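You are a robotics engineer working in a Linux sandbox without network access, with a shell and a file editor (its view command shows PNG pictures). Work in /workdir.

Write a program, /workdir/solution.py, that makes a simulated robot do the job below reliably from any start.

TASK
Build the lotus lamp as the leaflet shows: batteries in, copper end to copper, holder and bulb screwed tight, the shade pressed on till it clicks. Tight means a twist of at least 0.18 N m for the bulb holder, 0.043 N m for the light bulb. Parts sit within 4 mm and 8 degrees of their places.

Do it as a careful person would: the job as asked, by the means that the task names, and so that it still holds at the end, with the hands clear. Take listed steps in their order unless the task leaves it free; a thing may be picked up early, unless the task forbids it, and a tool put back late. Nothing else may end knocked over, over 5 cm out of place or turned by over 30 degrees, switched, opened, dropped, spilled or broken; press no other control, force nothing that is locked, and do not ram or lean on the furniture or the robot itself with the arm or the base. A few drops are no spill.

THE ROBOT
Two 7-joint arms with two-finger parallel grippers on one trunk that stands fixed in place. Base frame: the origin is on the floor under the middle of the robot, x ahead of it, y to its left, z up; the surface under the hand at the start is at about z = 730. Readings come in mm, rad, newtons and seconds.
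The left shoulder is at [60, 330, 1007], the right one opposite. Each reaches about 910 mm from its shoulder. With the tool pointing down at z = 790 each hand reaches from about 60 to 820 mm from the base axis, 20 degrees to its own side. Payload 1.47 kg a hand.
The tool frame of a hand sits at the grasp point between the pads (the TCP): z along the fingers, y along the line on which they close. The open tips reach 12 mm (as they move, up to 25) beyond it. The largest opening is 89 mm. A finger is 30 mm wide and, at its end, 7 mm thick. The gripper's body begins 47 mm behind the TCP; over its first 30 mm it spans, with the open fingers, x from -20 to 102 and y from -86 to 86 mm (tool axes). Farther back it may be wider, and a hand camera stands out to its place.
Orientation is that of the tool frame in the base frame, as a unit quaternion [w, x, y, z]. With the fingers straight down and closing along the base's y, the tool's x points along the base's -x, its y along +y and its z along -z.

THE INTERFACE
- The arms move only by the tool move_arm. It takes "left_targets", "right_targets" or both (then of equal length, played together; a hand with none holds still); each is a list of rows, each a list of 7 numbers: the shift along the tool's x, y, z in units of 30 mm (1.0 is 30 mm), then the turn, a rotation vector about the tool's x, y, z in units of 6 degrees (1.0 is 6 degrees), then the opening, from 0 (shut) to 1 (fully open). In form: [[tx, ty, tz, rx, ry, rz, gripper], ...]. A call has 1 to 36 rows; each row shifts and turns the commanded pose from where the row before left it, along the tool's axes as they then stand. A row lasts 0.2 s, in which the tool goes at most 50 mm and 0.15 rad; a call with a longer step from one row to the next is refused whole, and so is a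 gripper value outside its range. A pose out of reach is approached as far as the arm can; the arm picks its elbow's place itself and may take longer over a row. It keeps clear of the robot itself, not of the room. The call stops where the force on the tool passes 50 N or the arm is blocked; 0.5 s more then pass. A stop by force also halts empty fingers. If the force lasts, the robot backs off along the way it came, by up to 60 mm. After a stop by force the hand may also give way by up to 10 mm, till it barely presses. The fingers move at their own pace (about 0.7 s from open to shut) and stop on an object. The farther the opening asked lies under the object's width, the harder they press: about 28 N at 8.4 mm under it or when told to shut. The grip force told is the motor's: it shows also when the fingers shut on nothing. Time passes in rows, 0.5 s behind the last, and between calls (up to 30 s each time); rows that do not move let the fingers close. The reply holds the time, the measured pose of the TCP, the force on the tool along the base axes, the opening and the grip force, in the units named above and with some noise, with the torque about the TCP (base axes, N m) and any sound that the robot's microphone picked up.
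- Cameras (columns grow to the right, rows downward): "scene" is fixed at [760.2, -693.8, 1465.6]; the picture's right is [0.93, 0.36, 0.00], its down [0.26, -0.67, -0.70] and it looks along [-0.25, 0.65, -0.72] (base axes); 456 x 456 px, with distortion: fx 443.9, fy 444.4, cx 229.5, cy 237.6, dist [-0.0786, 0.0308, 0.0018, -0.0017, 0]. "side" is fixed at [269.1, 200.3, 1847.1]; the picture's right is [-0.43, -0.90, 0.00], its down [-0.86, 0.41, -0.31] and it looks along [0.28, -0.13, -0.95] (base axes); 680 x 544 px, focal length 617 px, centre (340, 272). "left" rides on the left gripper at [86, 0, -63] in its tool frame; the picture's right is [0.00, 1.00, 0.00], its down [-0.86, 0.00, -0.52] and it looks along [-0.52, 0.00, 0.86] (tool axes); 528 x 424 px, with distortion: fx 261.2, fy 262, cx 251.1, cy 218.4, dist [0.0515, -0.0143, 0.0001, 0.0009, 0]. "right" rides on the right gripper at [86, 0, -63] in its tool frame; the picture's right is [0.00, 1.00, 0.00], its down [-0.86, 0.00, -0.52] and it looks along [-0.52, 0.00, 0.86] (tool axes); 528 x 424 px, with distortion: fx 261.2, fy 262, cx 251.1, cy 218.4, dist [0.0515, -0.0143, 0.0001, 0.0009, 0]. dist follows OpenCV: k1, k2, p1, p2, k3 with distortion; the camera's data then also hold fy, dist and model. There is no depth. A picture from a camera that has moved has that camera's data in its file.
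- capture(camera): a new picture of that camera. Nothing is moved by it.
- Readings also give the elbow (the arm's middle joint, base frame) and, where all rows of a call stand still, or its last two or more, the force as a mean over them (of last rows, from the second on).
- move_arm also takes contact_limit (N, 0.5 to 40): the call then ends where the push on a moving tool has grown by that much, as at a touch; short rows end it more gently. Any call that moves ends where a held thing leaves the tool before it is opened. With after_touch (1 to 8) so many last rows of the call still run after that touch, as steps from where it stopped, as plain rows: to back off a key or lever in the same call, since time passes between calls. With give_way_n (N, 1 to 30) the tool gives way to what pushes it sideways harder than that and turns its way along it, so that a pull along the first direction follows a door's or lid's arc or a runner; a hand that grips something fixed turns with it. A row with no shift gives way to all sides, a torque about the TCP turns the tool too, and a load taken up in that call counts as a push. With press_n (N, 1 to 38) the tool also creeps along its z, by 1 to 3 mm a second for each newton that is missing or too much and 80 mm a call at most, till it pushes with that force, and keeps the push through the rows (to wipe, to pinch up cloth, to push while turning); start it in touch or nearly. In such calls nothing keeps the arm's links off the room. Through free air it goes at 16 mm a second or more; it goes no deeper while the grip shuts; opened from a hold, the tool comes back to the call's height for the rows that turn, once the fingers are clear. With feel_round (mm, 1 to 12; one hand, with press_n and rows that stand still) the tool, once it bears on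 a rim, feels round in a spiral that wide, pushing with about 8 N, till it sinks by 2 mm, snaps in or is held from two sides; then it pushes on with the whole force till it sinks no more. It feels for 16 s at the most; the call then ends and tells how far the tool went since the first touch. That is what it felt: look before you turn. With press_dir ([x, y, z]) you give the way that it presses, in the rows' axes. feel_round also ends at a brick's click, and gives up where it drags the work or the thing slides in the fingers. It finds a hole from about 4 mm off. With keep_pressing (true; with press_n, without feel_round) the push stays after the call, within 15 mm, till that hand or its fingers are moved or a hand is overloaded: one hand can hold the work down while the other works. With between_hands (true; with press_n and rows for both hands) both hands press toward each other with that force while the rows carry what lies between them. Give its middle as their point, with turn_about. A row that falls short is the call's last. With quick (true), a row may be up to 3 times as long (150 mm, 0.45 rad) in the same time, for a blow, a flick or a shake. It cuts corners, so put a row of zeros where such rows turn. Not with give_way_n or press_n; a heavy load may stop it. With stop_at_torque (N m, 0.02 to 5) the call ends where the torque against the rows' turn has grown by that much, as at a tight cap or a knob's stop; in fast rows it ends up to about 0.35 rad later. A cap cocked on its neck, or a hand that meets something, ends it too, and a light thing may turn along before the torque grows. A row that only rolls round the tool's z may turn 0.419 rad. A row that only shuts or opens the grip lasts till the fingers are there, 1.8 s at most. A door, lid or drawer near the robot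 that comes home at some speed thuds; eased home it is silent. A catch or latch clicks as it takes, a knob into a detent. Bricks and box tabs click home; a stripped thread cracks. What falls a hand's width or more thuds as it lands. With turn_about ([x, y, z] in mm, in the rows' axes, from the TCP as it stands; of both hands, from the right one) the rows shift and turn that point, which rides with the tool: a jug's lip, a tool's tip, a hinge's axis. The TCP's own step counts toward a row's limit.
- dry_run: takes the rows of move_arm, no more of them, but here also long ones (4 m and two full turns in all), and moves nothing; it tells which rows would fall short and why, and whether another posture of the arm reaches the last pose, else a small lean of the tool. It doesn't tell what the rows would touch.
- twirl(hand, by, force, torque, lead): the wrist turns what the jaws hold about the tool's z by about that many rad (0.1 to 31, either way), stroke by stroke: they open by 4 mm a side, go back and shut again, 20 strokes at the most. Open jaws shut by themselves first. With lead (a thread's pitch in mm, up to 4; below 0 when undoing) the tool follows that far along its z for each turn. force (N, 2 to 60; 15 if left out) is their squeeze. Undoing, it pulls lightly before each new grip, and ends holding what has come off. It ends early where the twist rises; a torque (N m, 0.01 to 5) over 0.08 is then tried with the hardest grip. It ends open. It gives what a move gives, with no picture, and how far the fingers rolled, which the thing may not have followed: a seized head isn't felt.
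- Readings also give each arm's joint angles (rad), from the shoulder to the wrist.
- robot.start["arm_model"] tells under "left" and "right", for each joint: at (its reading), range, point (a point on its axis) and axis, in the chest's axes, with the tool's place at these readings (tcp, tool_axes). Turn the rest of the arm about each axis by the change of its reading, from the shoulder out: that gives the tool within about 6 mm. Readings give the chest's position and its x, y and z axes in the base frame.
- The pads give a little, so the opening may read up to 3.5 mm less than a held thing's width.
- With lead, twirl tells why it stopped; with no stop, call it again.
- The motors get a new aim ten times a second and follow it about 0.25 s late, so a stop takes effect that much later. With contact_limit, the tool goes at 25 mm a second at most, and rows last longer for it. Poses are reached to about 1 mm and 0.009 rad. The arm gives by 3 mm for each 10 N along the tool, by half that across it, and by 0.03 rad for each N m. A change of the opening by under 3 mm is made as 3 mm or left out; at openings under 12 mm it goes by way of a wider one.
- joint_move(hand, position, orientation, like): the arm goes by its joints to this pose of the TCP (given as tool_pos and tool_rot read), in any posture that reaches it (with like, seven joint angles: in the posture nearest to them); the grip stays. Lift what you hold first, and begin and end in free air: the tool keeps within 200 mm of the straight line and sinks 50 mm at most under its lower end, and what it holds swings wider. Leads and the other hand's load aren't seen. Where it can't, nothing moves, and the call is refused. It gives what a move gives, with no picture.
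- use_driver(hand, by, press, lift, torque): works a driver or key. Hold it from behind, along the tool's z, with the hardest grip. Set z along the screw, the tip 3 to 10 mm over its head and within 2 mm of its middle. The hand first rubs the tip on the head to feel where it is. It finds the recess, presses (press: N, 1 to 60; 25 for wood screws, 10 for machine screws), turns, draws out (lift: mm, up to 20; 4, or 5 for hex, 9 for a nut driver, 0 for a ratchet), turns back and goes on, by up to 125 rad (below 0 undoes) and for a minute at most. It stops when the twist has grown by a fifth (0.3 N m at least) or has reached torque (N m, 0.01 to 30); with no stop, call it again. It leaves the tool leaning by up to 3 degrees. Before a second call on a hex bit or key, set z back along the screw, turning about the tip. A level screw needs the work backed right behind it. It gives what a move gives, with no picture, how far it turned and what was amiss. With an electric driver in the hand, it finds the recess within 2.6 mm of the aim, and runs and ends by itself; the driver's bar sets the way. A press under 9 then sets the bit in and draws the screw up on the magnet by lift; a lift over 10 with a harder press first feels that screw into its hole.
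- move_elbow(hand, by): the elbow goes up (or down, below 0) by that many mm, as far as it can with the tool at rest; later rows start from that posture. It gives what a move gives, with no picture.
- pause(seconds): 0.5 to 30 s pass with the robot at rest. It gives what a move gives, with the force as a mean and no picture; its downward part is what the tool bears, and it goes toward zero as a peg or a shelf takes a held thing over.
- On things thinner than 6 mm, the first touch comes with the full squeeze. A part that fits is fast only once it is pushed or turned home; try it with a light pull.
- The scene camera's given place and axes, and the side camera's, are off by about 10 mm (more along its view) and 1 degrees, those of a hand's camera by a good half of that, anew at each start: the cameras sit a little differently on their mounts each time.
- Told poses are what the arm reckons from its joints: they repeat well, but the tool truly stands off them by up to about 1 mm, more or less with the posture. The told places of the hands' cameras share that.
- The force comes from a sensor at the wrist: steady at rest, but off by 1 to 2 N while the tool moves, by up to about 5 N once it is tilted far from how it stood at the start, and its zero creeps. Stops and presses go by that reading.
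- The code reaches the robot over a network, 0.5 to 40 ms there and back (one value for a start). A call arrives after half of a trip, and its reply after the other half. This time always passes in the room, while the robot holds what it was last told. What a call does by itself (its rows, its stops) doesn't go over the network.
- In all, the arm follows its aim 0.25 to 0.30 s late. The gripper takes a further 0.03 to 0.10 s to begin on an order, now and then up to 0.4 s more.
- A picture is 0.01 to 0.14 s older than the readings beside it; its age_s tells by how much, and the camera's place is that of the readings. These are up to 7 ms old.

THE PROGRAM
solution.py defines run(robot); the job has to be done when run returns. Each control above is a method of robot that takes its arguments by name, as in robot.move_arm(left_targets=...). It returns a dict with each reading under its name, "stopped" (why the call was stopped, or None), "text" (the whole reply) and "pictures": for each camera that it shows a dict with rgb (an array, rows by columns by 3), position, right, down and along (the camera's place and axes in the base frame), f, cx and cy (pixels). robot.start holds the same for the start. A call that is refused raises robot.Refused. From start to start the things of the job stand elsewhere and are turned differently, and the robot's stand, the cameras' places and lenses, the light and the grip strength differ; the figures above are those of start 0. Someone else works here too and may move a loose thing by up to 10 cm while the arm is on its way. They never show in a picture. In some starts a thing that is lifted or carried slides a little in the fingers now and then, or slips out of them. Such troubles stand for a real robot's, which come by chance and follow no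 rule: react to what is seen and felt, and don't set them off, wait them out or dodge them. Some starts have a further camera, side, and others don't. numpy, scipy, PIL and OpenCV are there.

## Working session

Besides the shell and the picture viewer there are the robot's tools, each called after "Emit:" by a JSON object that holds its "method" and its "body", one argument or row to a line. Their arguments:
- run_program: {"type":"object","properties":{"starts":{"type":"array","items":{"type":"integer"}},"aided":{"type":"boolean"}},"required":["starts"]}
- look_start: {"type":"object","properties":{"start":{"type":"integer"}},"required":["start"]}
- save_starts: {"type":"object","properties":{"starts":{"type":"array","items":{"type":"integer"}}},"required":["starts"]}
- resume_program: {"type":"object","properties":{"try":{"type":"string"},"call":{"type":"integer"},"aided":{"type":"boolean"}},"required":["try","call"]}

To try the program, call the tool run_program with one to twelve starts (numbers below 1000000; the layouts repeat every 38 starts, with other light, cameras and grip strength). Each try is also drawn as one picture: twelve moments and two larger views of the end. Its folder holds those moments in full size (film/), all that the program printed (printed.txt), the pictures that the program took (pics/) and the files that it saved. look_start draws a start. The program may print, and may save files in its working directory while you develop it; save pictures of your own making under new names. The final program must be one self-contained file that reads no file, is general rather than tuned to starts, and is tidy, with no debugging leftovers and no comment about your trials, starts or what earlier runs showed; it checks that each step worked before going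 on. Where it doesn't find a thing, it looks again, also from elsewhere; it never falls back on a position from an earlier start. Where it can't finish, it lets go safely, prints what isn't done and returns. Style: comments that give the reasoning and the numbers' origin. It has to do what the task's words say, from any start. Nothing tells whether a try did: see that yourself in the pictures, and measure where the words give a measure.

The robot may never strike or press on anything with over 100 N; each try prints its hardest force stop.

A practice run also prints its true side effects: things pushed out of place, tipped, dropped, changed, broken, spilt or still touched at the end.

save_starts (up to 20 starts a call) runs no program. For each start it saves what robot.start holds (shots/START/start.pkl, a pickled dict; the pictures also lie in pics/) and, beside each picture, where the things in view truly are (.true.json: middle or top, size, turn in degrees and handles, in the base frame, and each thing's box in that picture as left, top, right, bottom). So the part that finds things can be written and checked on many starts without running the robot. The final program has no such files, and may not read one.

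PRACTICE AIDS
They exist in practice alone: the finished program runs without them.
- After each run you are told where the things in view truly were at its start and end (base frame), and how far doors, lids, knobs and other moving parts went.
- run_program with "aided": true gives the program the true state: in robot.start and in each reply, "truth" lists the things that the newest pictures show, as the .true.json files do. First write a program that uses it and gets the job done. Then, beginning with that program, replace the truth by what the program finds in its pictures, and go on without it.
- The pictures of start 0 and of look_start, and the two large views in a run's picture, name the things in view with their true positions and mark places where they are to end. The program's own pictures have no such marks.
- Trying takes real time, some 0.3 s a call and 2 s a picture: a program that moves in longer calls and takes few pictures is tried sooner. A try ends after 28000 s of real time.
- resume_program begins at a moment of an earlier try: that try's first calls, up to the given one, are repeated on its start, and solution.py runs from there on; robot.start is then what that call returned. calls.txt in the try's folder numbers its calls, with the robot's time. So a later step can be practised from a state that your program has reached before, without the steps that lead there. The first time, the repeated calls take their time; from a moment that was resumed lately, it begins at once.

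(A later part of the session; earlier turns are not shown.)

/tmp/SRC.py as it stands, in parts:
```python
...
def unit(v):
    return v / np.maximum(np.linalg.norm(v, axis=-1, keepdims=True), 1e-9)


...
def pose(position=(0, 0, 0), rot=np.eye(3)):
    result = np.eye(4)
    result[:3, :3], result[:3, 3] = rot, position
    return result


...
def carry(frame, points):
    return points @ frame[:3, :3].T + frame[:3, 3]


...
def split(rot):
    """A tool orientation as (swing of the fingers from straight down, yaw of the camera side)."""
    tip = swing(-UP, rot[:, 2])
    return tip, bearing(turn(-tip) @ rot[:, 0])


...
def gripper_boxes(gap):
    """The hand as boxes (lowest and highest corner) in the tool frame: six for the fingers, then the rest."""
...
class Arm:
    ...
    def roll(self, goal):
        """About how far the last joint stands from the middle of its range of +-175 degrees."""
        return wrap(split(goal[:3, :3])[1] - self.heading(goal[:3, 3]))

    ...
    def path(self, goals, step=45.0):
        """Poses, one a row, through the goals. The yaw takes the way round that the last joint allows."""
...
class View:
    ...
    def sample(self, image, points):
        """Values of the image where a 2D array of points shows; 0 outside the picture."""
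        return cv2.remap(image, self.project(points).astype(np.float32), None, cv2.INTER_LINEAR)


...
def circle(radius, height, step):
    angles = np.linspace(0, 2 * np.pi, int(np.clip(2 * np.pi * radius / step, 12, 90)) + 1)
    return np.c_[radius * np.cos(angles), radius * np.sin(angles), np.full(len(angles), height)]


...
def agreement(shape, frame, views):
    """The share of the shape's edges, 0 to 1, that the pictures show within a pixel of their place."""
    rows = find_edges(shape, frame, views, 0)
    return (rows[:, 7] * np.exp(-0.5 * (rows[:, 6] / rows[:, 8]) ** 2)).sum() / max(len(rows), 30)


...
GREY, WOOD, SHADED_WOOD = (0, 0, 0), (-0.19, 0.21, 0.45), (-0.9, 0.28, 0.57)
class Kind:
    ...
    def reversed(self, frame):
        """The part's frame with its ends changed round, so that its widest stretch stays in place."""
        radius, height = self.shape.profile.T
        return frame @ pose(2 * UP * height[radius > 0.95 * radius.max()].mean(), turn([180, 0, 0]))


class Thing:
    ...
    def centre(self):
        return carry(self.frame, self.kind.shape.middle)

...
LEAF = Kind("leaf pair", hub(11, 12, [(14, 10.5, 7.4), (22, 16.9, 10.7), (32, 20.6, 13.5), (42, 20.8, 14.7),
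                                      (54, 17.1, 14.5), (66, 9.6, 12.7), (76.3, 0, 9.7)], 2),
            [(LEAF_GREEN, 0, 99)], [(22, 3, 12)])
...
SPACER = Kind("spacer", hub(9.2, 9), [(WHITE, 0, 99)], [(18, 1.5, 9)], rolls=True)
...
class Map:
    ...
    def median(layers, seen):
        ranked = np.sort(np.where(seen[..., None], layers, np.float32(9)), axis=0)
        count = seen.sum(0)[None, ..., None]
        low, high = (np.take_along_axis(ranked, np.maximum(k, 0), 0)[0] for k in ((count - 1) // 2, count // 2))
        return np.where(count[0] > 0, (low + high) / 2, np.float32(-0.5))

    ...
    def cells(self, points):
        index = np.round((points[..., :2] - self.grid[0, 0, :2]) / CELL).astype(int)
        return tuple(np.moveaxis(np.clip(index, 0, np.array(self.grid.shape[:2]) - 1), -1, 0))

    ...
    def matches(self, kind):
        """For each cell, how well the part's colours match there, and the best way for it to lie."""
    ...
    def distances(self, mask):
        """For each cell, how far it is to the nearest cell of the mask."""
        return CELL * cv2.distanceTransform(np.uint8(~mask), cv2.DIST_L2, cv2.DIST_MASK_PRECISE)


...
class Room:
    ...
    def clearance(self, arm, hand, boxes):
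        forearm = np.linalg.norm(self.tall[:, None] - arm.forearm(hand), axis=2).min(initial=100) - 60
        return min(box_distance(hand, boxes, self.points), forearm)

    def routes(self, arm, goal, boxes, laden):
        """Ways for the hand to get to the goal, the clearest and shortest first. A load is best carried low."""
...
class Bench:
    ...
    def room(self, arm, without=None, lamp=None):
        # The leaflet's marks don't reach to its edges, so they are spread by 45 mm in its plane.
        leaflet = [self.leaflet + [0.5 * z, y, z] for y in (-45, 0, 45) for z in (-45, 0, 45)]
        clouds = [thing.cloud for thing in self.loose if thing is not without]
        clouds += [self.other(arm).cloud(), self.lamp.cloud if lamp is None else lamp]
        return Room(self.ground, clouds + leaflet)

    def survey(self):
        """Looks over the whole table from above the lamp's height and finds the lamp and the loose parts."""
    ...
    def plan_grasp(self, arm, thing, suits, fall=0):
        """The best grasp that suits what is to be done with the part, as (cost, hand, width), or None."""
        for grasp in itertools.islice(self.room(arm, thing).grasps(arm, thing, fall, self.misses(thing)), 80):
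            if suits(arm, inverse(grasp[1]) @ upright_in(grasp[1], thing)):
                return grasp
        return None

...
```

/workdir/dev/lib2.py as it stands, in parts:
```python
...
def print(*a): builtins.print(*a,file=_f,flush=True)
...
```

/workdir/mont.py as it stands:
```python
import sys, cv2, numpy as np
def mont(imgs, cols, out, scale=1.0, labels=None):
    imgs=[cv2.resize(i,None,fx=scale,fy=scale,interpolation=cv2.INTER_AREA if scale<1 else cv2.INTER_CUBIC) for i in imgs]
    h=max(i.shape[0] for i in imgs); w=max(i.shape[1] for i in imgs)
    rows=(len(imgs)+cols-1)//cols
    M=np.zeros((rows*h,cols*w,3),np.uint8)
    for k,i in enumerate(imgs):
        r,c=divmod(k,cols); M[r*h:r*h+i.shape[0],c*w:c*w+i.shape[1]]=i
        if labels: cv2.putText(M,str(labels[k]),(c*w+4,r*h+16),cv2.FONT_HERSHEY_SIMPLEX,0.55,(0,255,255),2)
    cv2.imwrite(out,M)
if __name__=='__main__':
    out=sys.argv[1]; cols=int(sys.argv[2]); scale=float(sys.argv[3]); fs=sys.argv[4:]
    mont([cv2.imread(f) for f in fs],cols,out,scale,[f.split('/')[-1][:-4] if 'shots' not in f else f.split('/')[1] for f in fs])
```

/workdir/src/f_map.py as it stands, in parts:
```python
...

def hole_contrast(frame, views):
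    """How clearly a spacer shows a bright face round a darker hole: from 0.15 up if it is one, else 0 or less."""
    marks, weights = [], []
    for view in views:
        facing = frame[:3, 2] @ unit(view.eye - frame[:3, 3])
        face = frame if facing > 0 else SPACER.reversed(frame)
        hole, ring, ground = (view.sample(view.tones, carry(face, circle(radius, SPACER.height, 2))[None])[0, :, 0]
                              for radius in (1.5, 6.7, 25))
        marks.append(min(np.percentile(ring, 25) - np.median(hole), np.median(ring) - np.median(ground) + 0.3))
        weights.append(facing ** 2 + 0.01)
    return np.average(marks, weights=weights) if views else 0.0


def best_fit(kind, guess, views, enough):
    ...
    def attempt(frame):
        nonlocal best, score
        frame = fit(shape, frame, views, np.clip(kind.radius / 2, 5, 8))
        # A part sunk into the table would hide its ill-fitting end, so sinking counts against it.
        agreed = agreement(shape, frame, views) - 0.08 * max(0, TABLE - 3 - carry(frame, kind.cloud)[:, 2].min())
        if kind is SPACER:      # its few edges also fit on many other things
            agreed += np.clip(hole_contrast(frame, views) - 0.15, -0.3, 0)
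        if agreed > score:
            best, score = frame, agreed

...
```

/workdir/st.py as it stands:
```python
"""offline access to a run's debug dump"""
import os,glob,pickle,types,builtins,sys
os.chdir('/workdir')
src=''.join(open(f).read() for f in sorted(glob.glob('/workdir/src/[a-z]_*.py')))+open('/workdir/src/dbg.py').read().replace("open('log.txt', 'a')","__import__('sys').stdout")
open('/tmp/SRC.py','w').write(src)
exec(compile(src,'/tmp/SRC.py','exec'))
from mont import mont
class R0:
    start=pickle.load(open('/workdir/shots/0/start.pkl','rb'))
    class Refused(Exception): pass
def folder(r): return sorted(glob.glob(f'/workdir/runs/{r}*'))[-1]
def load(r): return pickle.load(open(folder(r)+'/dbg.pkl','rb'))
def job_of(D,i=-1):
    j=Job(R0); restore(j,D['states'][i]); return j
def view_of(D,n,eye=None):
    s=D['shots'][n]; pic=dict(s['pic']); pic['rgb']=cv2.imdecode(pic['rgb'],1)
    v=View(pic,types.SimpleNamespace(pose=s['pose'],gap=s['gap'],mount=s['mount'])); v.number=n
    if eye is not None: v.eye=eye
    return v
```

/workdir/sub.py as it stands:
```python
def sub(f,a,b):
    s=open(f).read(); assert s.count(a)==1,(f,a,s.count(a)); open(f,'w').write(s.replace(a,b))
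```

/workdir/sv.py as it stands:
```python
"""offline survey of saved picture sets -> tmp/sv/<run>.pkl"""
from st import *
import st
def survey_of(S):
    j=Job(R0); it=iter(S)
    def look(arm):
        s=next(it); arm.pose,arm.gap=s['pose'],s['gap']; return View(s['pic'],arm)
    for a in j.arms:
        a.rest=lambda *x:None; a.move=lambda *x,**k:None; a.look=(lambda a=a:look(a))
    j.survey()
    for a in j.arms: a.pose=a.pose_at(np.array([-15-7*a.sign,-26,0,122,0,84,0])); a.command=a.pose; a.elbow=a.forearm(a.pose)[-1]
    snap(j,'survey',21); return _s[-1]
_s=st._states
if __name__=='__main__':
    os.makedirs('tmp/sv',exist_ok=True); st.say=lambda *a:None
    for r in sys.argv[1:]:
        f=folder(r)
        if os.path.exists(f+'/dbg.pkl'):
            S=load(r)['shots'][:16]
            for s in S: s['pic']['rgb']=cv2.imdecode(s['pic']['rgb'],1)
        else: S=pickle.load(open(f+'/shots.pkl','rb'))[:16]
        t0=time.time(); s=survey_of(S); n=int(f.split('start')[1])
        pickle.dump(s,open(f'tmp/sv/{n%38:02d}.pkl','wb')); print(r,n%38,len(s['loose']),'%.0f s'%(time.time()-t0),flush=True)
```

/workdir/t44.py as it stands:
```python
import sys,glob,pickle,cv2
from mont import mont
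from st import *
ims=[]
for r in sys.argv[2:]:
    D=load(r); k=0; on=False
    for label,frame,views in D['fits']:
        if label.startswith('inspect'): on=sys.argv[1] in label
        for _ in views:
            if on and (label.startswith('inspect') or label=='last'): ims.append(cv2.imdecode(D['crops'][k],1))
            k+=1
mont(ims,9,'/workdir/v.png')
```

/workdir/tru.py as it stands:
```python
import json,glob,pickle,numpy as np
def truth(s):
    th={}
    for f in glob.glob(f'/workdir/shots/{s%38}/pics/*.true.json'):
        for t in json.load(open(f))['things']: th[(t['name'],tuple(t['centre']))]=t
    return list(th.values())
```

```bash
cd /workdir && python t44.py spacer 038_start210; cat t51.py
```

```text
from sv import *
from tru import truth
st.say=lambda *a:None
for r in sys.argv[1:]:
    S=load(r)['shots'][:16]
    for s in S: s['pic']['rgb']=cv2.imdecode(s['pic']['rgb'],1)
    t0=time.time(); s=survey_of(S); n=int(folder(r).split('start')[1]); T=truth(n); bad=[]
    pickle.dump(s,open(f'tmp/sv/{n%38:02d}.pkl','wb'))
    K=st._kinds()
    for name,fr in s['loose']:
        c=Thing(K[name],fr).centre; ts=[np.linalg.norm((np.array(t['centre'])-c)[:2]) for t in T if t['name']==name]
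        if ts and min(ts)>8: bad.append((name,c.round(),round(min(ts))))
    print(r,len(s['loose']),'%.0f s'%(time.time()-t0),bad,[(n[:5],Thing(K[n],f).centre.round()) for n,f in s['loose'] if 'wood' in n],flush=True)
```

View /workdir/v.png

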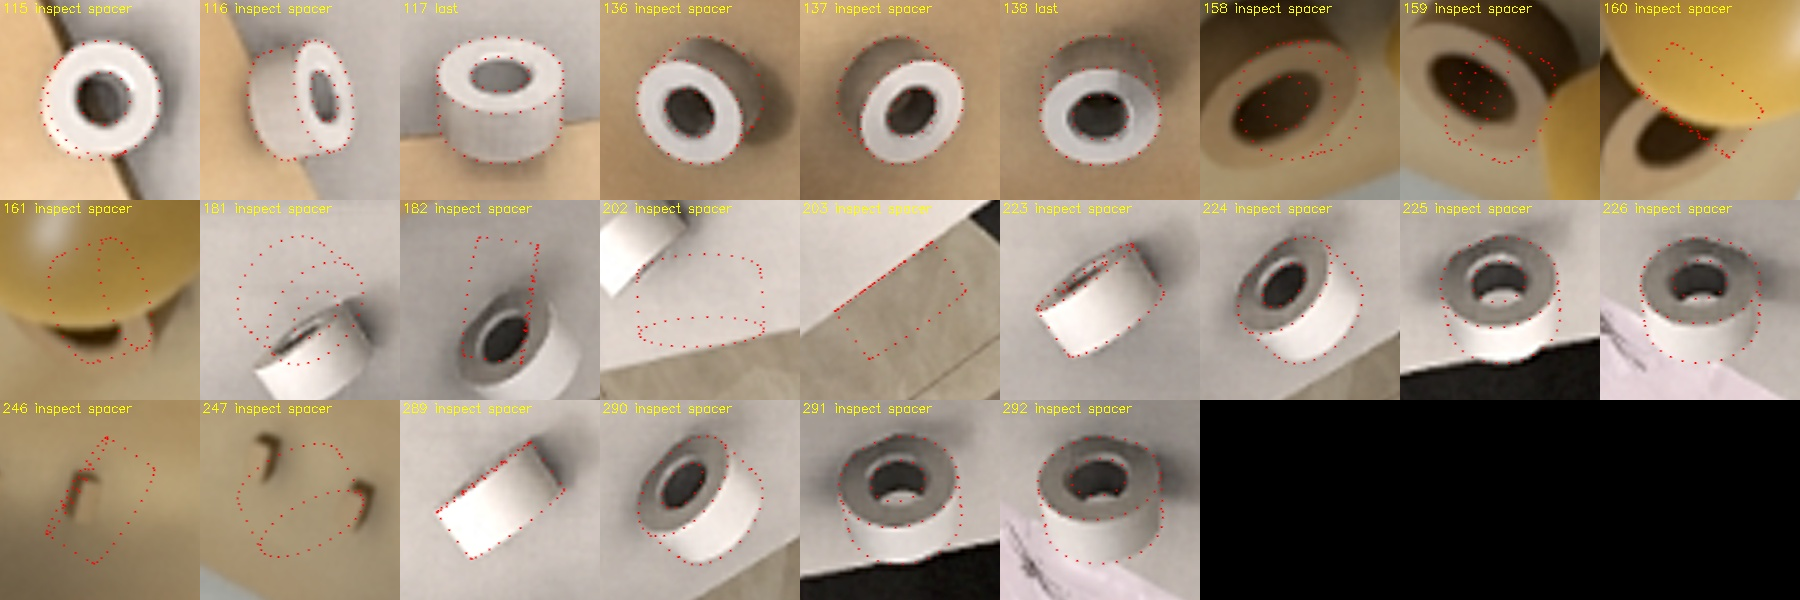

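View /workdir/runs/038_start195/film.png

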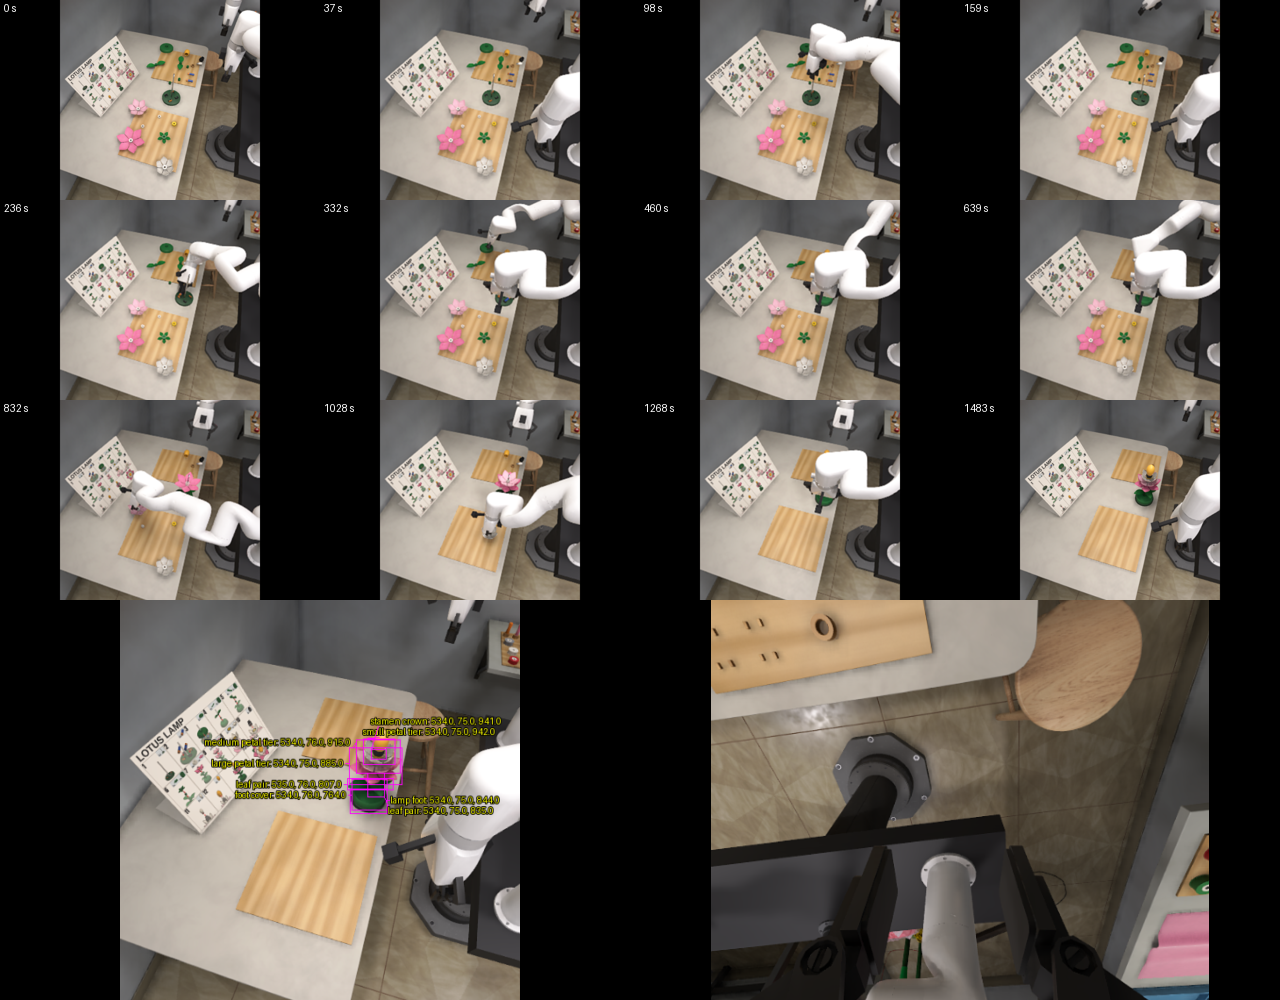

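```bash
cd /workdir && cat st.py sv.py pl.py | cut -c1-260; grep -n "TROUBLE" -B4 runs/038_start193/log.txt | head -5 | cut -c1-200
```

```text
"""offline access to a run's debug dump"""
import os,glob,pickle,types,builtins,sys
os.chdir('/workdir')
src=''.join(open(f).read() for f in sorted(glob.glob('/workdir/src/[a-z]_*.py')))+open('/workdir/src/dbg.py').read().replace("open('log.txt', 'a')","__import__('sys').stdout")
open('/tmp/SRC.py','w').write(src)
exec(compile(src,'/tmp/SRC.py','exec'))
from mont import mont
class R0:
    start=pickle.load(open('/workdir/shots/0/start.pkl','rb'))
    class Refused(Exception): pass
def folder(r): return sorted(glob.glob(f'/workdir/runs/{r}*'))[-1]
def load(r): return pickle.load(open(folder(r)+'/dbg.pkl','rb'))
def job_of(D,i=-1):
    j=Job(R0); restore(j,D['states'][i]); return j
def view_of(D,n,eye=None):
    s=D['shots'][n]; pic=dict(s['pic']); pic['rgb']=cv2.imdecode(pic['rgb'],1)
    v=View(pic,types.SimpleNamespace(pose=s['pose'],gap=s['gap'],mount=s['mount'])); v.number=n
    if eye is not None: v.eye=eye
    return v
"""offline survey of saved picture sets -> tmp/sv/<run>.pkl"""
from st import *
import st
def survey_of(S):
    j=Job(R0); it=iter(S)
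    def look(arm):
        s=next(it); arm.pose,arm.gap=s['pose'],s['gap']; return View(s['pic'],arm)
    for a in j.arms:
        a.rest=lambda *x:None; a.move=lambda *x,**k:None; a.look=(lambda a=a:look(a))
    j.survey()
    for a in j.arms: a.pose=a.pose_at(np.array([-15-7*a.sign,-26,0,122,0,84,0])); a.command=a.pose; a.elbow=a.forearm(a.pose)[-1]
    snap(j,'survey',21); return _s[-1]
_s=st._states
if __name__=='__main__':
    os.makedirs('tmp/sv',exist_ok=True); st.say=lambda *a:None
    for r in sys.argv[1:]:
        f=folder(r)
        if os.path.exists(f+'/dbg.pkl'):
            S=load(r)['shots'][:16]
            for s in S: s['pic']['rgb']=cv2.imdecode(s['pic']['rgb'],1)
        else: S=pickle.load(open(f+'/shots.pkl','rb'))[:16]
        t0=time.time(); s=survey_of(S); n=int(f.split('start')[1])
        pickle.dump(s,open(f'tmp/sv/{n%38:02d}.pkl','wb')); print(r,n%38,len(s['loose']),'%.0f s'%(time.time()-t0),flush=True)
"""offline plan of a whole job on saved surveys"""
from st import *
import st
st.say=lambda *a:None
st.W1=float(os.environ.get('W1',.3)); M=float(os.environ.get('M',3.5))
def rest(a): a.pose=a.pose_at(np.array([-15-7*a.sign,-26,0,122,0,84,0])); a.command=a.pose; a.elbow=a.forearm(a.pose)[-1]
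def put(a,p): a.pose=a.command=p; a.elbow=a.forearm(p)[-1]
def plan(f,stand_only=False):
    j=Job(R0); restore(j,pickle.load(open(f,'rb'))); g=j.best_stand(); j.lamp.frame=g
    d=sorted((round(np.linalg.norm((t.centre-g[:3,3])[:2])),t.kind.name[:10]) for t in j.loose)[:2]
    out=[f[-6:-4],str(g[:2,3].round()),'reach %.0f'%max(a.distance(g[:3,3]) for a in j.arms),str(d)]
    if stand_only: return print(*out)
    for name,step,*args in j.steps():
        if 'ing the' in name: continue
        if os.environ.get('BAT') and 'battery' not in name: break
        g=j.lamp.frame
        if 'battery' in name:
            kind=BATTERY; fall=0; side=args[0]; seat=pose([0,side*CRADLE,21],turn([0,-90*side,0])); suits=lambda arm,part:j.cradle_poses(arm,part,j.lamp.frame@seat,M)
        else:
            kind,h,yaw=args; fall=max(0,170-h)/(2 if kind.period else 4); suits=lambda arm,part:j.placing(arm,kind,part,h,yaw,True) is not None; seat=pose(UP*h,turn(UP*(yaw-90)))
        th=min((t for t in j.loose if t.kind is kind),key=lambda t:np.linalg.norm(t.centre-g[:3,3])); best=None; first=j.nearest(g[:3,3] if kind is BATTERY else th.centre)
        for arm in (first,j.other(first)):
            o=j.other(arm)
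            rest(o) if kind is BATTERY or (th.centre[1]-g[1,3])*o.sign>20 else put(o,j.post(o))
            screen=j.lamp.cloud[j.lamp.body[:,2]>45]
            gr=j.plan_grasp(arm,th,suits,fall)
            if gr and (best is None or gr[0]+12<best[0][0]): best=(gr,arm,j.room(arm).viewpoints(arm,th.centre,165+kind.radius/2,screen,None))
            if gr and gr[0]<=30: break
        if best is None: out.append(f'| {name[4:]}:NOGRASP')
        else:
            gr,arm,v=best; part=inverse(gr[1])@upright_in(gr[1],th); lean='%.0f'%np.degrees(np.arctan2(part[0,2],-part[2,2]))
            if v is None or gr[0]>45: out.append(f"| {name[4:]}:{'NOVIEW ' if v is None else ''}{arm.side[0]}{'%.0f/'%gr[0]+lean}")
        j.loose.remove(th); j.lamp.add(kind,seat)
    print(*out,flush=True)
if __name__=='__main__':
    for f in sorted(glob.glob('tmp/sv/*.pkl'))[int(sys.argv[1])::int(sys.argv[2])]: plan(f,len(sys.argv)>3)
114-    down to 69.7 beside [ 0.65 -1.32]
115-    SEAT leaf pair 0.87 [-0.26  0.08 -0.02] [ 0.55 -0.17 13.54]
116-    grasp right [443.73  39.25 833.8 ] [-0.63 -0.16 -0.76] -19 in part [-5.31  3.5  33.86] [ 0.63 -0.16 -0.76]
117-    HEARD stops so far: 1, the hardest at 50 N | stopped in row 3 (right hand): the force on the tool passed its limit at 50 N (the readings are from after the stop); the commanded pose is now the
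118:!! TROUBLE the right hand did not arrive (stopped in row 3 (right hand): the force on the tool passed its limit at 50 N (the readings are from after the stop); the commanded pose is now the measur
```

```bash
cd /workdir && cat > t52.py <<'E'
from st import *
D=load('038_start193')
i=[k for k,s in enumerate(D['states']) if s['label'].startswith('TROUBLE')][0]
j=job_of(D,i); arm=j.arms[1]
f=[f for f in D['fits'] if f[0]=='seat']
seat=[x for x in f if abs(x[1][2,3]-800)<2][0]
n=seat[2][1][0]; s=D['shots'][n]; print(s['side'],s['gap'],s['pose'][:3,3],split(s['pose'][:3,:3]))
print('stop',arm.pose[:3,3],split(arm.pose[:3,:3]),arm.gap,arm.joints, j.lamp.frame[:3,3])
stop=arm.pose
arm.pose=arm.command=s['pose']; arm.gap=s['gap']; arm.joints[6]=arm.sign*arm.roll(arm.pose)
thing=Thing(LEAF,seat[1])
g=j.plan_grasp(arm,thing,lambda a,p:True); print(g[0],g[1][:3,3],split(g[1][:3,:3]))
goal=g[1]@pose([0,0,-45]); room=j.room(arm); boxes=gripper_boxes(31)
for r in room.routes(arm,goal,boxes,False)[:6]:
    print([x[:3,3].round() for x in r])
    for st_ in (30,45,8): print('  ',st_,[round(room.clearance(arm,h,boxes)) for h in arm.path(r,st_)])
print(room.clearance(arm,stop,boxes))
E
python t52.py
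```

```text
right 28.8 [434.4  38.1 995.7] (array([  5.7 , -39.55,   0.  ]), np.float64(-170.96882470398754))
stop [434.4  13.1 968.2] (array([-10.24,  39.2 ,   0.  ]), np.float64(24.991377530289398)) 31.9 [-122.1   -53.57  128.92   51.62   43.6   128.57   -3.09] [437.48  40.09 730.  ]
45.71837676566363 [443.73  39.25 833.8 ] (array([-10.27,  39.22,   0.  ]), np.float64(24.77059845183059))
[array([ 434.,   38., 1070.]), array([ 350.,  -55., 1070.]), array([ 398.,  -21., 1070.]), array([472.,  47., 868.])]
   30 [24, 40, 40, 40, 40, 40, 40, 40, 40, 40, 40, 40, 40, 40, 40, 40, 40, 40, 40, 40, 40, 40, 40, 40, 40, 40, 40, 40, 40, 40, 40, 40, 40, 40, 40, 40, 40, 25, -1, -7, -5, 0, 5]
   45 [33, 40, 40, 40, 40, 40, 40, 40, 40, 40, 40, 40, 40, 40, 40, 40, 40, 40, 40, 40, 40, 40, 40, 40, 40, 40, 40, 40, 40, 40, 40, 40, 40, 40, 40, 33, -1, -7, -1, 5]
   8 [12, 17, 22, 28, 33, 38, 40, 40, 40, 40, 40, 40, 40, 40, 40, 40, 40, 40, 40, 40, 40, 40, 40, 40, 40, 40, 40, 40, 40, 40, 40, 40, 40, 40, 40, 40, 40, 40, 40, 40, 40, 40, 40, 40, 40, 40, 40, 40, 40, 40, 38, 31, 24, 17, 10, 3, -4, -7, -7, -7, -7, -7, -6, -4, -3, -2, 0, 1, 3, 4, 5]
[array([ 434.,   38., 1070.]), array([ 398.,  -21., 1070.]), array([472.,  47., 868.])]
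   30 [24, 40, 40, 40, 40, 40, 40, 40, 40, 40, 40, 40, 40, 40, 40, 40, 40, 40, 40, 40, 40, 40, 40, 40, 40, 40, 40, 40, 40, 40, 40, 40, 40, 40, 40, 40, 25, -1, -7, -5, 0, 5]
   45 [33, 40, 40, 40, 40, 40, 40, 40, 40, 40, 40, 40, 40, 40, 40, 40, 40, 40, 40, 40, 40, 40, 40, 40, 40, 40, 40, 40, 40, 40, 40, 40, 40, 40, 33, -1, -7, -1, 5]
   8 [12, 17, 22, 28, 33, 38, 40, 40, 40, 40, 40, 40, 40, 40, 40, 40, 40, 40, 40, 40, 40, 40, 40, 40, 40, 40, 40, 40, 40, 40, 40, 40, 40, 40, 40, 40, 40, 40, 40, 40, 40, 40, 40, 40, 40, 40, 40, 40, 40, 38, 31, 24, 17, 10, 3, -4, -7, -7, -7, -7, -7, -6, -4, -3, -2, 0, 1, 3, 4, 5]
[array([ 434.,   38., 1120.]), array([ 350.,  -55., 1120.]), array([ 376.,  -41., 1120.]), array([472.,  47., 868.])]
   30 [24, 40, 40, 40, 40, 40, 40, 40, 40, 40, 40, 40, 40, 40, 40, 40, 40, 40, 40, 40, 40, 40, 40, 40, 40, 40, 40, 40, 40, 40, 40, 40, 40, 40, 40, 40, 40, 40, 40, 40, 40, 26, 1, -7, -5, 0, 5]
   45 [36, 40, 40, 40, 40, 40, 40, 40, 40, 40, 40, 40, 40, 40, 40, 40, 40, 40, 40, 40, 40, 40, 40, 40, 40, 40, 40, 40, 40, 40, 40, 40, 40, 40, 40, 40, 40, 40, 8, -7, -2, 5]
   8 [12, 17, 23, 29, 34, 40, 40, 40, 40, 40, 40, 40, 40, 40, 40, 40, 40, 40, 40, 40, 40, 40, 40, 40, 40, 40, 40, 40, 40, 40, 40, 40, 40, 40, 40, 40, 40, 40, 40, 40, 40, 40, 40, 40, 40, 40, 40, 40, 40, 40, 40, 40, 40, 40, 40, 40, 40, 40, 40, 40, 40, 40, 40, 40, 34, 26, 19, 12, 5, -2, -7, -7, -7, -7, -7, -6, -5, -3, -2, 0, 1, 2, 4, 5]
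[array([ 434.,   38., 1120.]), array([ 376.,  -41., 1120.]), array([472.,  47., 868.])]
   30 [24, 40, 40, 40, 40, 40, 40, 40, 40, 40, 40, 40, 40, 40, 40, 40, 40, 40, 40, 40, 40, 40, 40, 40, 40, 40, 40, 40, 40, 40, 40, 40, 40, 40, 40, 40, 40, 40, 40, 40, 26, 1, -7, -5, 0, 5]
   45 [36, 40, 40, 40, 40, 40, 40, 40, 40, 40, 40, 40, 40, 40, 40, 40, 40, 40, 40, 40, 40, 40, 40, 40, 40, 40, 40, 40, 40, 40, 40, 40, 40, 40, 40, 40, 40, 8, -7, -2, 5]
   8 [12, 17, 23, 29, 34, 40, 40, 40, 40, 40, 40, 40, 40, 40, 40, 40, 40, 40, 40, 40, 40, 40, 40, 40, 40, 40, 40, 40, 40, 40, 40, 40, 40, 40, 40, 40, 40, 40, 40, 40, 40, 40, 40, 40, 40, 40, 40, 40, 40, 40, 40, 40, 40, 40, 40, 40, 40, 40, 40, 40, 40, 40, 40, 34, 26, 19, 12, 5, -2, -7, -7, -7, -7, -7, -6, -5, -3, -2, 0, 1, 2, 4, 5]
[array([ 376.,  -41., 1120.]), array([472.,  47., 868.])]
   30 [10, 15, 21, 26, 31, 37, 40, 40, 40, 40, 40, 40, 40, 40, 40, 40, 40, 40, 40, 40, 40, 40, 40, 40, 40, 40, 40, 40, 40, 40, 40, 40, 40, 40, 40, 26, 1, -7, -5, 0, 5]
   45 [10, 15, 21, 26, 31, 37, 40, 40, 40, 40, 40, 40, 40, 40, 40, 40, 40, 40, 40, 40, 40, 40, 40, 40, 40, 40, 40, 40, 40, 40, 40, 40, 40, 40, 8, -7, -2, 5]
   8 [10, 15, 21, 26, 31, 37, 40, 40, 40, 40, 40, 40, 40, 40, 40, 40, 40, 40, 40, 40, 40, 40, 40, 40, 40, 40, 40, 40, 40, 40, 40, 40, 40, 40, 40, 40, 40, 40, 40, 40, 40, 40, 40, 40, 40, 40, 40, 34, 26, 19, 12, 5, -2, -7, -7, -7, -7, -7, -6, -5, -3, -2, 0, 1, 2, 4, 5]
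[array([ 434.,   38., 1010.]), array([ 350.,  -55., 1010.]), array([ 420.,   -1., 1010.]), array([472.,  47., 868.])]
   30 [17, 18, 22, 25, 27, 30, 32, 34, 36, 38, 39, 40, 40, 40, 40, 40, 40, 40, 40, 40, 40, 40, 40, 40, 40, 40, 40, 40, 40, 40, 40, 40, 40, 17, -7, -7, -4, 1, 5]
   45 [17, 18, 22, 25, 27, 30, 32, 34, 36, 38, 39, 40, 40, 40, 40, 40, 40, 40, 40, 40, 40, 40, 40, 40, 40, 40, 40, 40, 40, 40, 40, 40, 40, 5, -7, -2, 5]
   8 [12, 17, 18, 22, 25, 27, 30, 32, 34, 36, 38, 39, 40, 40, 40, 40, 40, 40, 40, 40, 40, 40, 40, 40, 40, 40, 40, 40, 40, 40, 40, 40, 40, 40, 40, 40, 40, 40, 33, 26, 19, 12, 5, -2, -7, -7, -7, -7, -7, -6, -5, -3, -2, 0, 1, 3, 4, 5]
-0.674083849933865
```

```bash
cd /workdir && cat > t53.py <<'E'
from st import *
import st
def feats(frame,views):
    out=[];w=[]
    for view in views:
        facing = frame[:3, 2] @ unit(view.eye - frame[:3, 3])
        face = frame if facing > 0 else SPACER.reversed(frame)
        hole, ring, ground = (view.sample(view.tones, carry(face, circle(radius, SPACER.height, 2))[None])[0] for radius in (1.5, 6.7, 25))
        t=view.sample(view.tones,carry(frame,SPACER.cloud*[.85,.85,1])[None])[0]
        lit=np.median(t[t[:,0]>=np.percentile(t[:,0],70)],0)
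        out.append([np.percentile(ring[:,0],25)-np.median(hole[:,0]),np.median(ring[:,0])-np.median(ground[:,0]),lit[0]-np.median(ground[:,0]),lit[1],lit[2]]); w.append(facing**2+.01)
    out=np.array(out); return np.r_[np.average(out[:,:2],0,w),np.median(out[:,2:],0)]
if __name__=='__main__':
  for r in sorted(glob.glob('runs/03[68]_*')):
    D=load(r[5:])
    for label,frame,views in D['fits']:
        if label=='inspect spacer':
            V=[view_of(D,n) for n,_ in views]
            print(r[5:],len(V),frame[:3,3].round(),'%.2f'%abs(frame[2,2]),'%.2f'%agreement(SPACER.shape,frame,V),feats(frame,V))
E
python t53.py
```

```text
036_start114 2 [375. 260. 745.] 1.00 0.92 [1.33 0.39 0.37 0.06 0.12]
036_start114 2 [507. 541. 735.] 1.00 0.84 [1.12 0.36 0.37 0.03 0.08]
036_start116 2 [ 451. -158.  744.] 0.81 0.57 [-0.45 -0.75 -0.12  0.32  0.65]
036_start116 2 [468. 468. 736.] 1.00 0.86 [1.05 0.33 0.32 0.05 0.06]
036_start116 2 [ 451. -158.  744.] 0.80 0.55 [-0.5  -0.79 -0.12  0.32  0.64]
036_start116 2 [ 454. -158.  745.] 0.74 0.59 [-0.49 -0.69 -0.1   0.32  0.65]
036_start116 2 [336. 119. 757.] 0.58 0.55 [ 0.   -0.14  0.05  0.09  0.16]
036_start116 2 [350. 135. 740.] 0.46 0.41 [-0.08  0.05  0.25  0.07  0.12]
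036_start116 2 [ 450. -159.  742.] 0.80 0.50 [-0.54 -0.85 -0.07  0.32  0.65]
036_start118 2 [379. 269. 741.] 0.66 0.64 [ 0.15 -0.47  0.3   0.1   0.15]
036_start118 2 [308. 392. 745.] 1.00 0.86 [1.38 0.43 0.42 0.07 0.1 ]
036_start118 2 [265. 568. 741.] 0.64 0.35 [-0.    0.07  0.18  0.09  0.13]
036_start118 2 [ 345. -171.  744.] 0.91 0.63 [-0.12 -0.18 -0.14  0.38  0.66]
036_start118 2 [366. 167. 728.] 0.99 0.00 [-0.    0.    0.01  0.09  0.15]
036_start118 2 [380. 268. 743.] 0.79 0.55 [-0.01 -0.11  0.17  0.11  0.17]
036_start118 2 [380. 268. 740.] 0.78 0.59 [-0.07 -0.2   0.06  0.12  0.18]
036_start130 2 [515. 185. 736.] 1.00 0.88 [1.05 0.34 0.35 0.01 0.04]
036_start130 2 [482. 445. 736.] 1.00 0.87 [1.5  0.41 0.42 0.02 0.05]
036_start132 2 [350. 314. 730.] 1.00 0.83 [1.21 0.35 0.36 0.06 0.1 ]
036_start132 2 [528. 464. 736.] 1.00 0.86 [1.04 0.32 0.32 0.04 0.08]
036_start133 2 [409. 234. 745.] 1.00 0.76 [1.3  0.27 0.26 0.   0.03]
036_start133 2 [497. 440. 745.] 1.00 0.85 [ 1.34  0.35  0.34 -0.01  0.  ]
036_start159 2 [484. 373. 735.] 1.00 0.87 [ 1.03  0.36  0.36 -0.01  0.  ]
036_start159 2 [437. 378. 730.] 1.00 0.87 [ 1.    0.34  0.35 -0.01 -0.  ]
036_start160 2 [604. 288. 735.] 0.86 0.82 [1.2  0.03 0.05 0.07 0.11]
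036_start160 2 [561. 425. 736.] 1.00 0.89 [1.02 0.38 0.38 0.04 0.07]
036_start162 2 [573. 409. 736.] 1.00 0.84 [1.09 0.36 0.36 0.   0.01]
036_start162 2 [457. 502. 736.] 1.00 0.85 [1.04 0.37 0.37 0.   0.  ]
036_start162 2 [456. 432. 746.] 0.13 0.78 [-0.04 -0.1   0.32  0.01  0.02]
036_start175 2 [ 504. -122.  742.] 0.45 0.51 [ 0.   -0.2  -0.11  0.31  0.59]
036_start175 2 [598. 601. 736.] 1.00 0.81 [1.19 0.39 0.39 0.05 0.08]
036_start175 2 [588. 658. 742.] 0.81 0.81 [1.65 0.23 0.26 0.05 0.09]
036_start177 2 [448. 294. 745.] 1.00 0.83 [1.13 0.38 0.36 0.06 0.12]
036_start177 2 [431. 380. 735.] 1.00 0.83 [1.06 0.37 0.37 0.04 0.08]
038_start191 2 [555. 293. 745.] 1.00 0.88 [1.24 0.41 0.39 0.01 0.03]
038_start191 2 [612. 580. 735.] 1.00 0.88 [ 1.1   0.37  0.38 -0.    0.01]
038_start192 2 [468. 468. 735.] 1.00 0.86 [1.08 0.37 0.37 0.01 0.03]
038_start192 2 [395. 489. 742.] 0.82 0.91 [0.77 0.3  0.29 0.01 0.04]
038_start193 2 [495. 208. 745.] 1.00 0.88 [1.24 0.43 0.41 0.09 0.13]
038_start193 2 [548. 457. 736.] 1.00 0.87 [1.14 0.38 0.38 0.07 0.1 ]
038_start195 2 [648. 259. 736.] 1.00 0.89 [1.04 0.35 0.35 0.03 0.05]
038_start195 2 [722. 349. 736.] 1.00 0.88 [1.13 0.37 0.37 0.04 0.06]
038_start199 2 [461. 431. 736.] 1.00 0.84 [1.42 0.42 0.42 0.04 0.09]
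038_start199 2 [344. 501. 735.] 0.85 0.85 [1.25 0.41 0.42 0.02 0.06]
038_start203 2 [632. 266. 745.] 1.00 0.75 [1.41 0.29 0.28 0.06 0.07]
038_start203 2 [714. 386. 736.] 1.00 0.81 [1.19 0.4  0.39 0.04 0.05]
038_start210 2 [392. 132. 735.] 0.80 0.86 [1.11 0.15 0.16 0.06 0.08]
038_start210 2 [395. 299. 736.] 1.00 0.87 [1.48 0.41 0.43 0.07 0.08]
038_start210 4 [ 385. -332.  744.] 0.34 0.38 [ 0.36 -0.17  0.06  0.27  0.71]
038_start210 2 [334. 243. 735.] 0.55 0.19 [ 0.08 -0.02  0.08  0.08  0.1 ]
038_start210 2 [313. 213. 765.] 0.62 0.45 [-0.01  0.04  0.03  0.09  0.14]
038_start210 4 [317. 238. 739.] 0.05 0.68 [ 0.71 -0.41  0.27  0.06  0.07]
038_start210 2 [ 377. -243.  755.] 0.48 0.22 [ 0.02 -0.01  0.1   0.18  0.48]
038_start210 4 [317. 237. 739.] 0.06 0.71 [ 0.69 -0.39  0.27  0.06  0.07]
038_start211 2 [505. 346. 736.] 1.00 0.87 [1.03 0.36 0.37 0.01 0.03]
038_start211 2 [628. 486. 736.] 1.00 0.83 [1.05 0.39 0.4  0.01 0.02]
038_start212 2 [459. 282. 737.] 1.00 0.84 [1.13 0.36 0.35 0.06 0.08]
038_start212 2 [386. 311. 730.] 1.00 0.78 [1.22 0.27 0.3  0.06 0.07]
038_start214 2 [503. 326. 730.] 1.00 0.80 [1.29 0.21 0.2  0.06 0.08]
038_start214 2 [494. 548. 737.] 0.99 0.76 [1.08 0.43 0.43 0.04 0.06]
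038_start216 2 [556. 119. 745.] 1.00 0.87 [1.31 0.33 0.32 0.04 0.07]
038_start216 2 [588. 315. 736.] 1.00 0.88 [1.51 0.31 0.35 0.04 0.07]
038_start218 2 [515. 359. 736.] 1.00 0.86 [1.09 0.3  0.3  0.02 0.05]
038_start218 2 [499. 406. 736.] 1.00 0.87 [1.02 0.38 0.38 0.01 0.05]
```

```bash
cd /workdir && python - <<'E'
from sub import sub
sub('src/f_map.py','''def hole_contrast(frame, views):
    """How clearly a spacer shows a bright face round a darker hole: from 0.15 up if it is one, else 0 or less."""
''','''def spacer_likeness(frame, views):
    """How clearly a darker hole and, where lit, no tint of wood show: from 0.15 up for a spacer, else 0 or less."""
''')
sub('src/f_map.py','''        hole, ring, ground = (view.sample(view.tones, carry(face, circle(radius, SPACER.height, 2))[None])[0, :, 0]
                              for radius in (1.5, 6.7, 25))
        marks.append(min(np.percentile(ring, 25) - np.median(hole), np.median(ring) - np.median(ground) + 0.3))
''','''        hole, ring, body = (view.sample(view.tones, carry(face, points)[None])[0] for points in (
            circle(1.5, SPACER.height, 2), circle(6.7, SPACER.height, 2), SPACER.cloud * [0.85, 0.85, 1]))
        tint = np.median(body[body[:, 0] >= np.percentile(body[:, 0], 70), 2])
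        marks.append(min(np.percentile(ring[:, 0], 25) - np.median(hole[:, 0]), WOOD[2] - tint))
''')
sub('src/f_map.py','np.clip(hole_contrast(frame, views) - 0.15, -0.3, 0)','np.clip(spacer_likeness(frame, views) - 0.15, -0.3, 0)')
E
cat > t54.py <<'E'
"""re-run the later surveys of a run offline"""
from st import *
import st
def resurveys(r):
    D=load(r); S=D['shots']; z=[abs(s['pose'][2,3]-1055)<3 for s in S]; firsts=[]; k=16
    while k+16<=len(S):
        if all(z[k:k+16]) and S[k]['side']=='left' and S[k+7]['side']=='left' and S[k+8]['side']=='right': firsts.append(k); k+=16
        else: k+=1
    T=[i for i,s in enumerate(D['states']) if s['label'].startswith('TROUBLE') and 'does not lie right' not in s['label'] and 'cannot grip' not in s['label']]
    for i,k in zip(T,firsts):
        j=job_of(D,i); j.refuted=[]; it=iter(range(k,k+16))
        for a in j.arms:
            a.rest=lambda *x:None; a.move=lambda *x,**k:None; a.look=lambda:view_of(D,next(it))
        yield D['states'][i]['label'],k,j
if __name__=='__main__':
    st.say=lambda *a:None
    for r in sys.argv[2:]:
        for label,k,j in resurveys(r):
            j.survey(); print(r,k,[(t.kind.name,t.centre.round(),t.frame[:3,2].round(1),t.why) for t in j.loose if sys.argv[1] in t.kind.name],flush=True)
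E
python t54.py spacer 038_start210
```

```text
038_start210 139 [('spacer', array([322., 239., 737.]), array([-0.9, -0.4,  0.1]), (0.32, 0.8))]
038_start210 162 [('spacer', array([321., 239., 736.]), array([ 0.9,  0.4, -0.1]), (0.26, 0.78))]
038_start210 183 [('spacer', array([321., 239., 737.]), array([-0.9, -0.4,  0.1]), (0.38, 0.79))]
038_start210 204 [('spacer', array([321., 239., 736.]), array([-0.9, -0.4,  0.1]), (0.33, 0.75))]
038_start210 227 [('spacer', array([321., 240., 737.]), array([ 0.9,  0.4, -0.1]), (0.28, 0.74))]
038_start210 248 [('spacer', array([870., 384., 734.]), array([0., 0., 1.]), (0.22, 0.0))]
038_start210 270 [('spacer', array([330., 243., 738.]), array([-0.5, -0.2,  0.9]), (0.35, 0.48))]
```

```bash
cd /workdir && cat > t55.py <<'E'
from t54 import *
st.say=lambda *a:None
for label,k,j in resurveys('038_start210'):
    if k not in (248,270): continue
    bf=st.best_fit
    def spy(kind,guess,views,enough):
        f,s=bf(kind,guess,views,enough)
        if kind is SPACER: print('   ',carry(guess,kind.shape.middle).round(),len(views),carry(f,kind.shape.middle).round(),f[:3,2].round(1),round(s,2))
        return f,s
    st.best_fit=spy; j.survey(); st.best_fit=bf
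    m=j.map; c=m.cells(np.array([321,239,0])); print(k,m.table[c],m.distances(~m.table)[c],m.free[c],m.matches(SPACER)[0][c[0]-8:c[0]+8,c[1]-8:c[1]+8].max())
    im=np.clip(m.tones[...,0]*150+170,0,255).astype(np.uint8); im=np.dstack([im]*3); im[~m.table,0]=0
    cv2.imwrite(f'v{k}.png',im)
cv2.imwrite('v.png',np.vstack([cv2.imread(f'v{k}.png') for k in (248,270)]))
E
python t55.py; rm v248.png v270.png
```

```text
    [330. 244. 739.] 4 [316. 240. 736.] [-0.9 -0.1  0.5] 0.44
    [298. 202. 739.] 4 [299. 195. 744.] [ 0.9 -0.  -0.5] 0.42
    [870. 384. 734.] 5 [870. 384. 734.] [0. 0. 1.] 0.0
    [302. -50. 739.] 5 [296. -53. 741.] [ 0.9  0.  -0.5] 0.33
    [850. 376. 739.] 5 [850. 376. 739.] [ 0. -1.  0.] 0.0
    [ 422. -536.  739.] 2 [ 422. -536.  739.] [ 0.9 -0.5 -0. ] 0.0
    [ 316. -548.  739.] 1 [ 310. -553.  745.] [-0.9  0.1  0.5] 0.49
248 True 18.0 True 0.45448568
    [330. 246. 739.] 4 [330. 243. 738.] [-0.5 -0.2  0.9] 0.48
    [870. 384. 734.] 5 [870. 384. 734.] [0. 0. 1.] 0.0
    [316. 234. 739.] 4 [317. 240. 737.] [ 0.9  0.1 -0.5] 0.59
    [850. 376. 739.] 5 [850. 376. 739.] [ 0. -1.  0.] 0.0
    [388. 478. 739.] 4 [397. 467. 752.] [ 0.3 -1.   0. ] 0.25
270 True 18.0 False 0.34705275
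```

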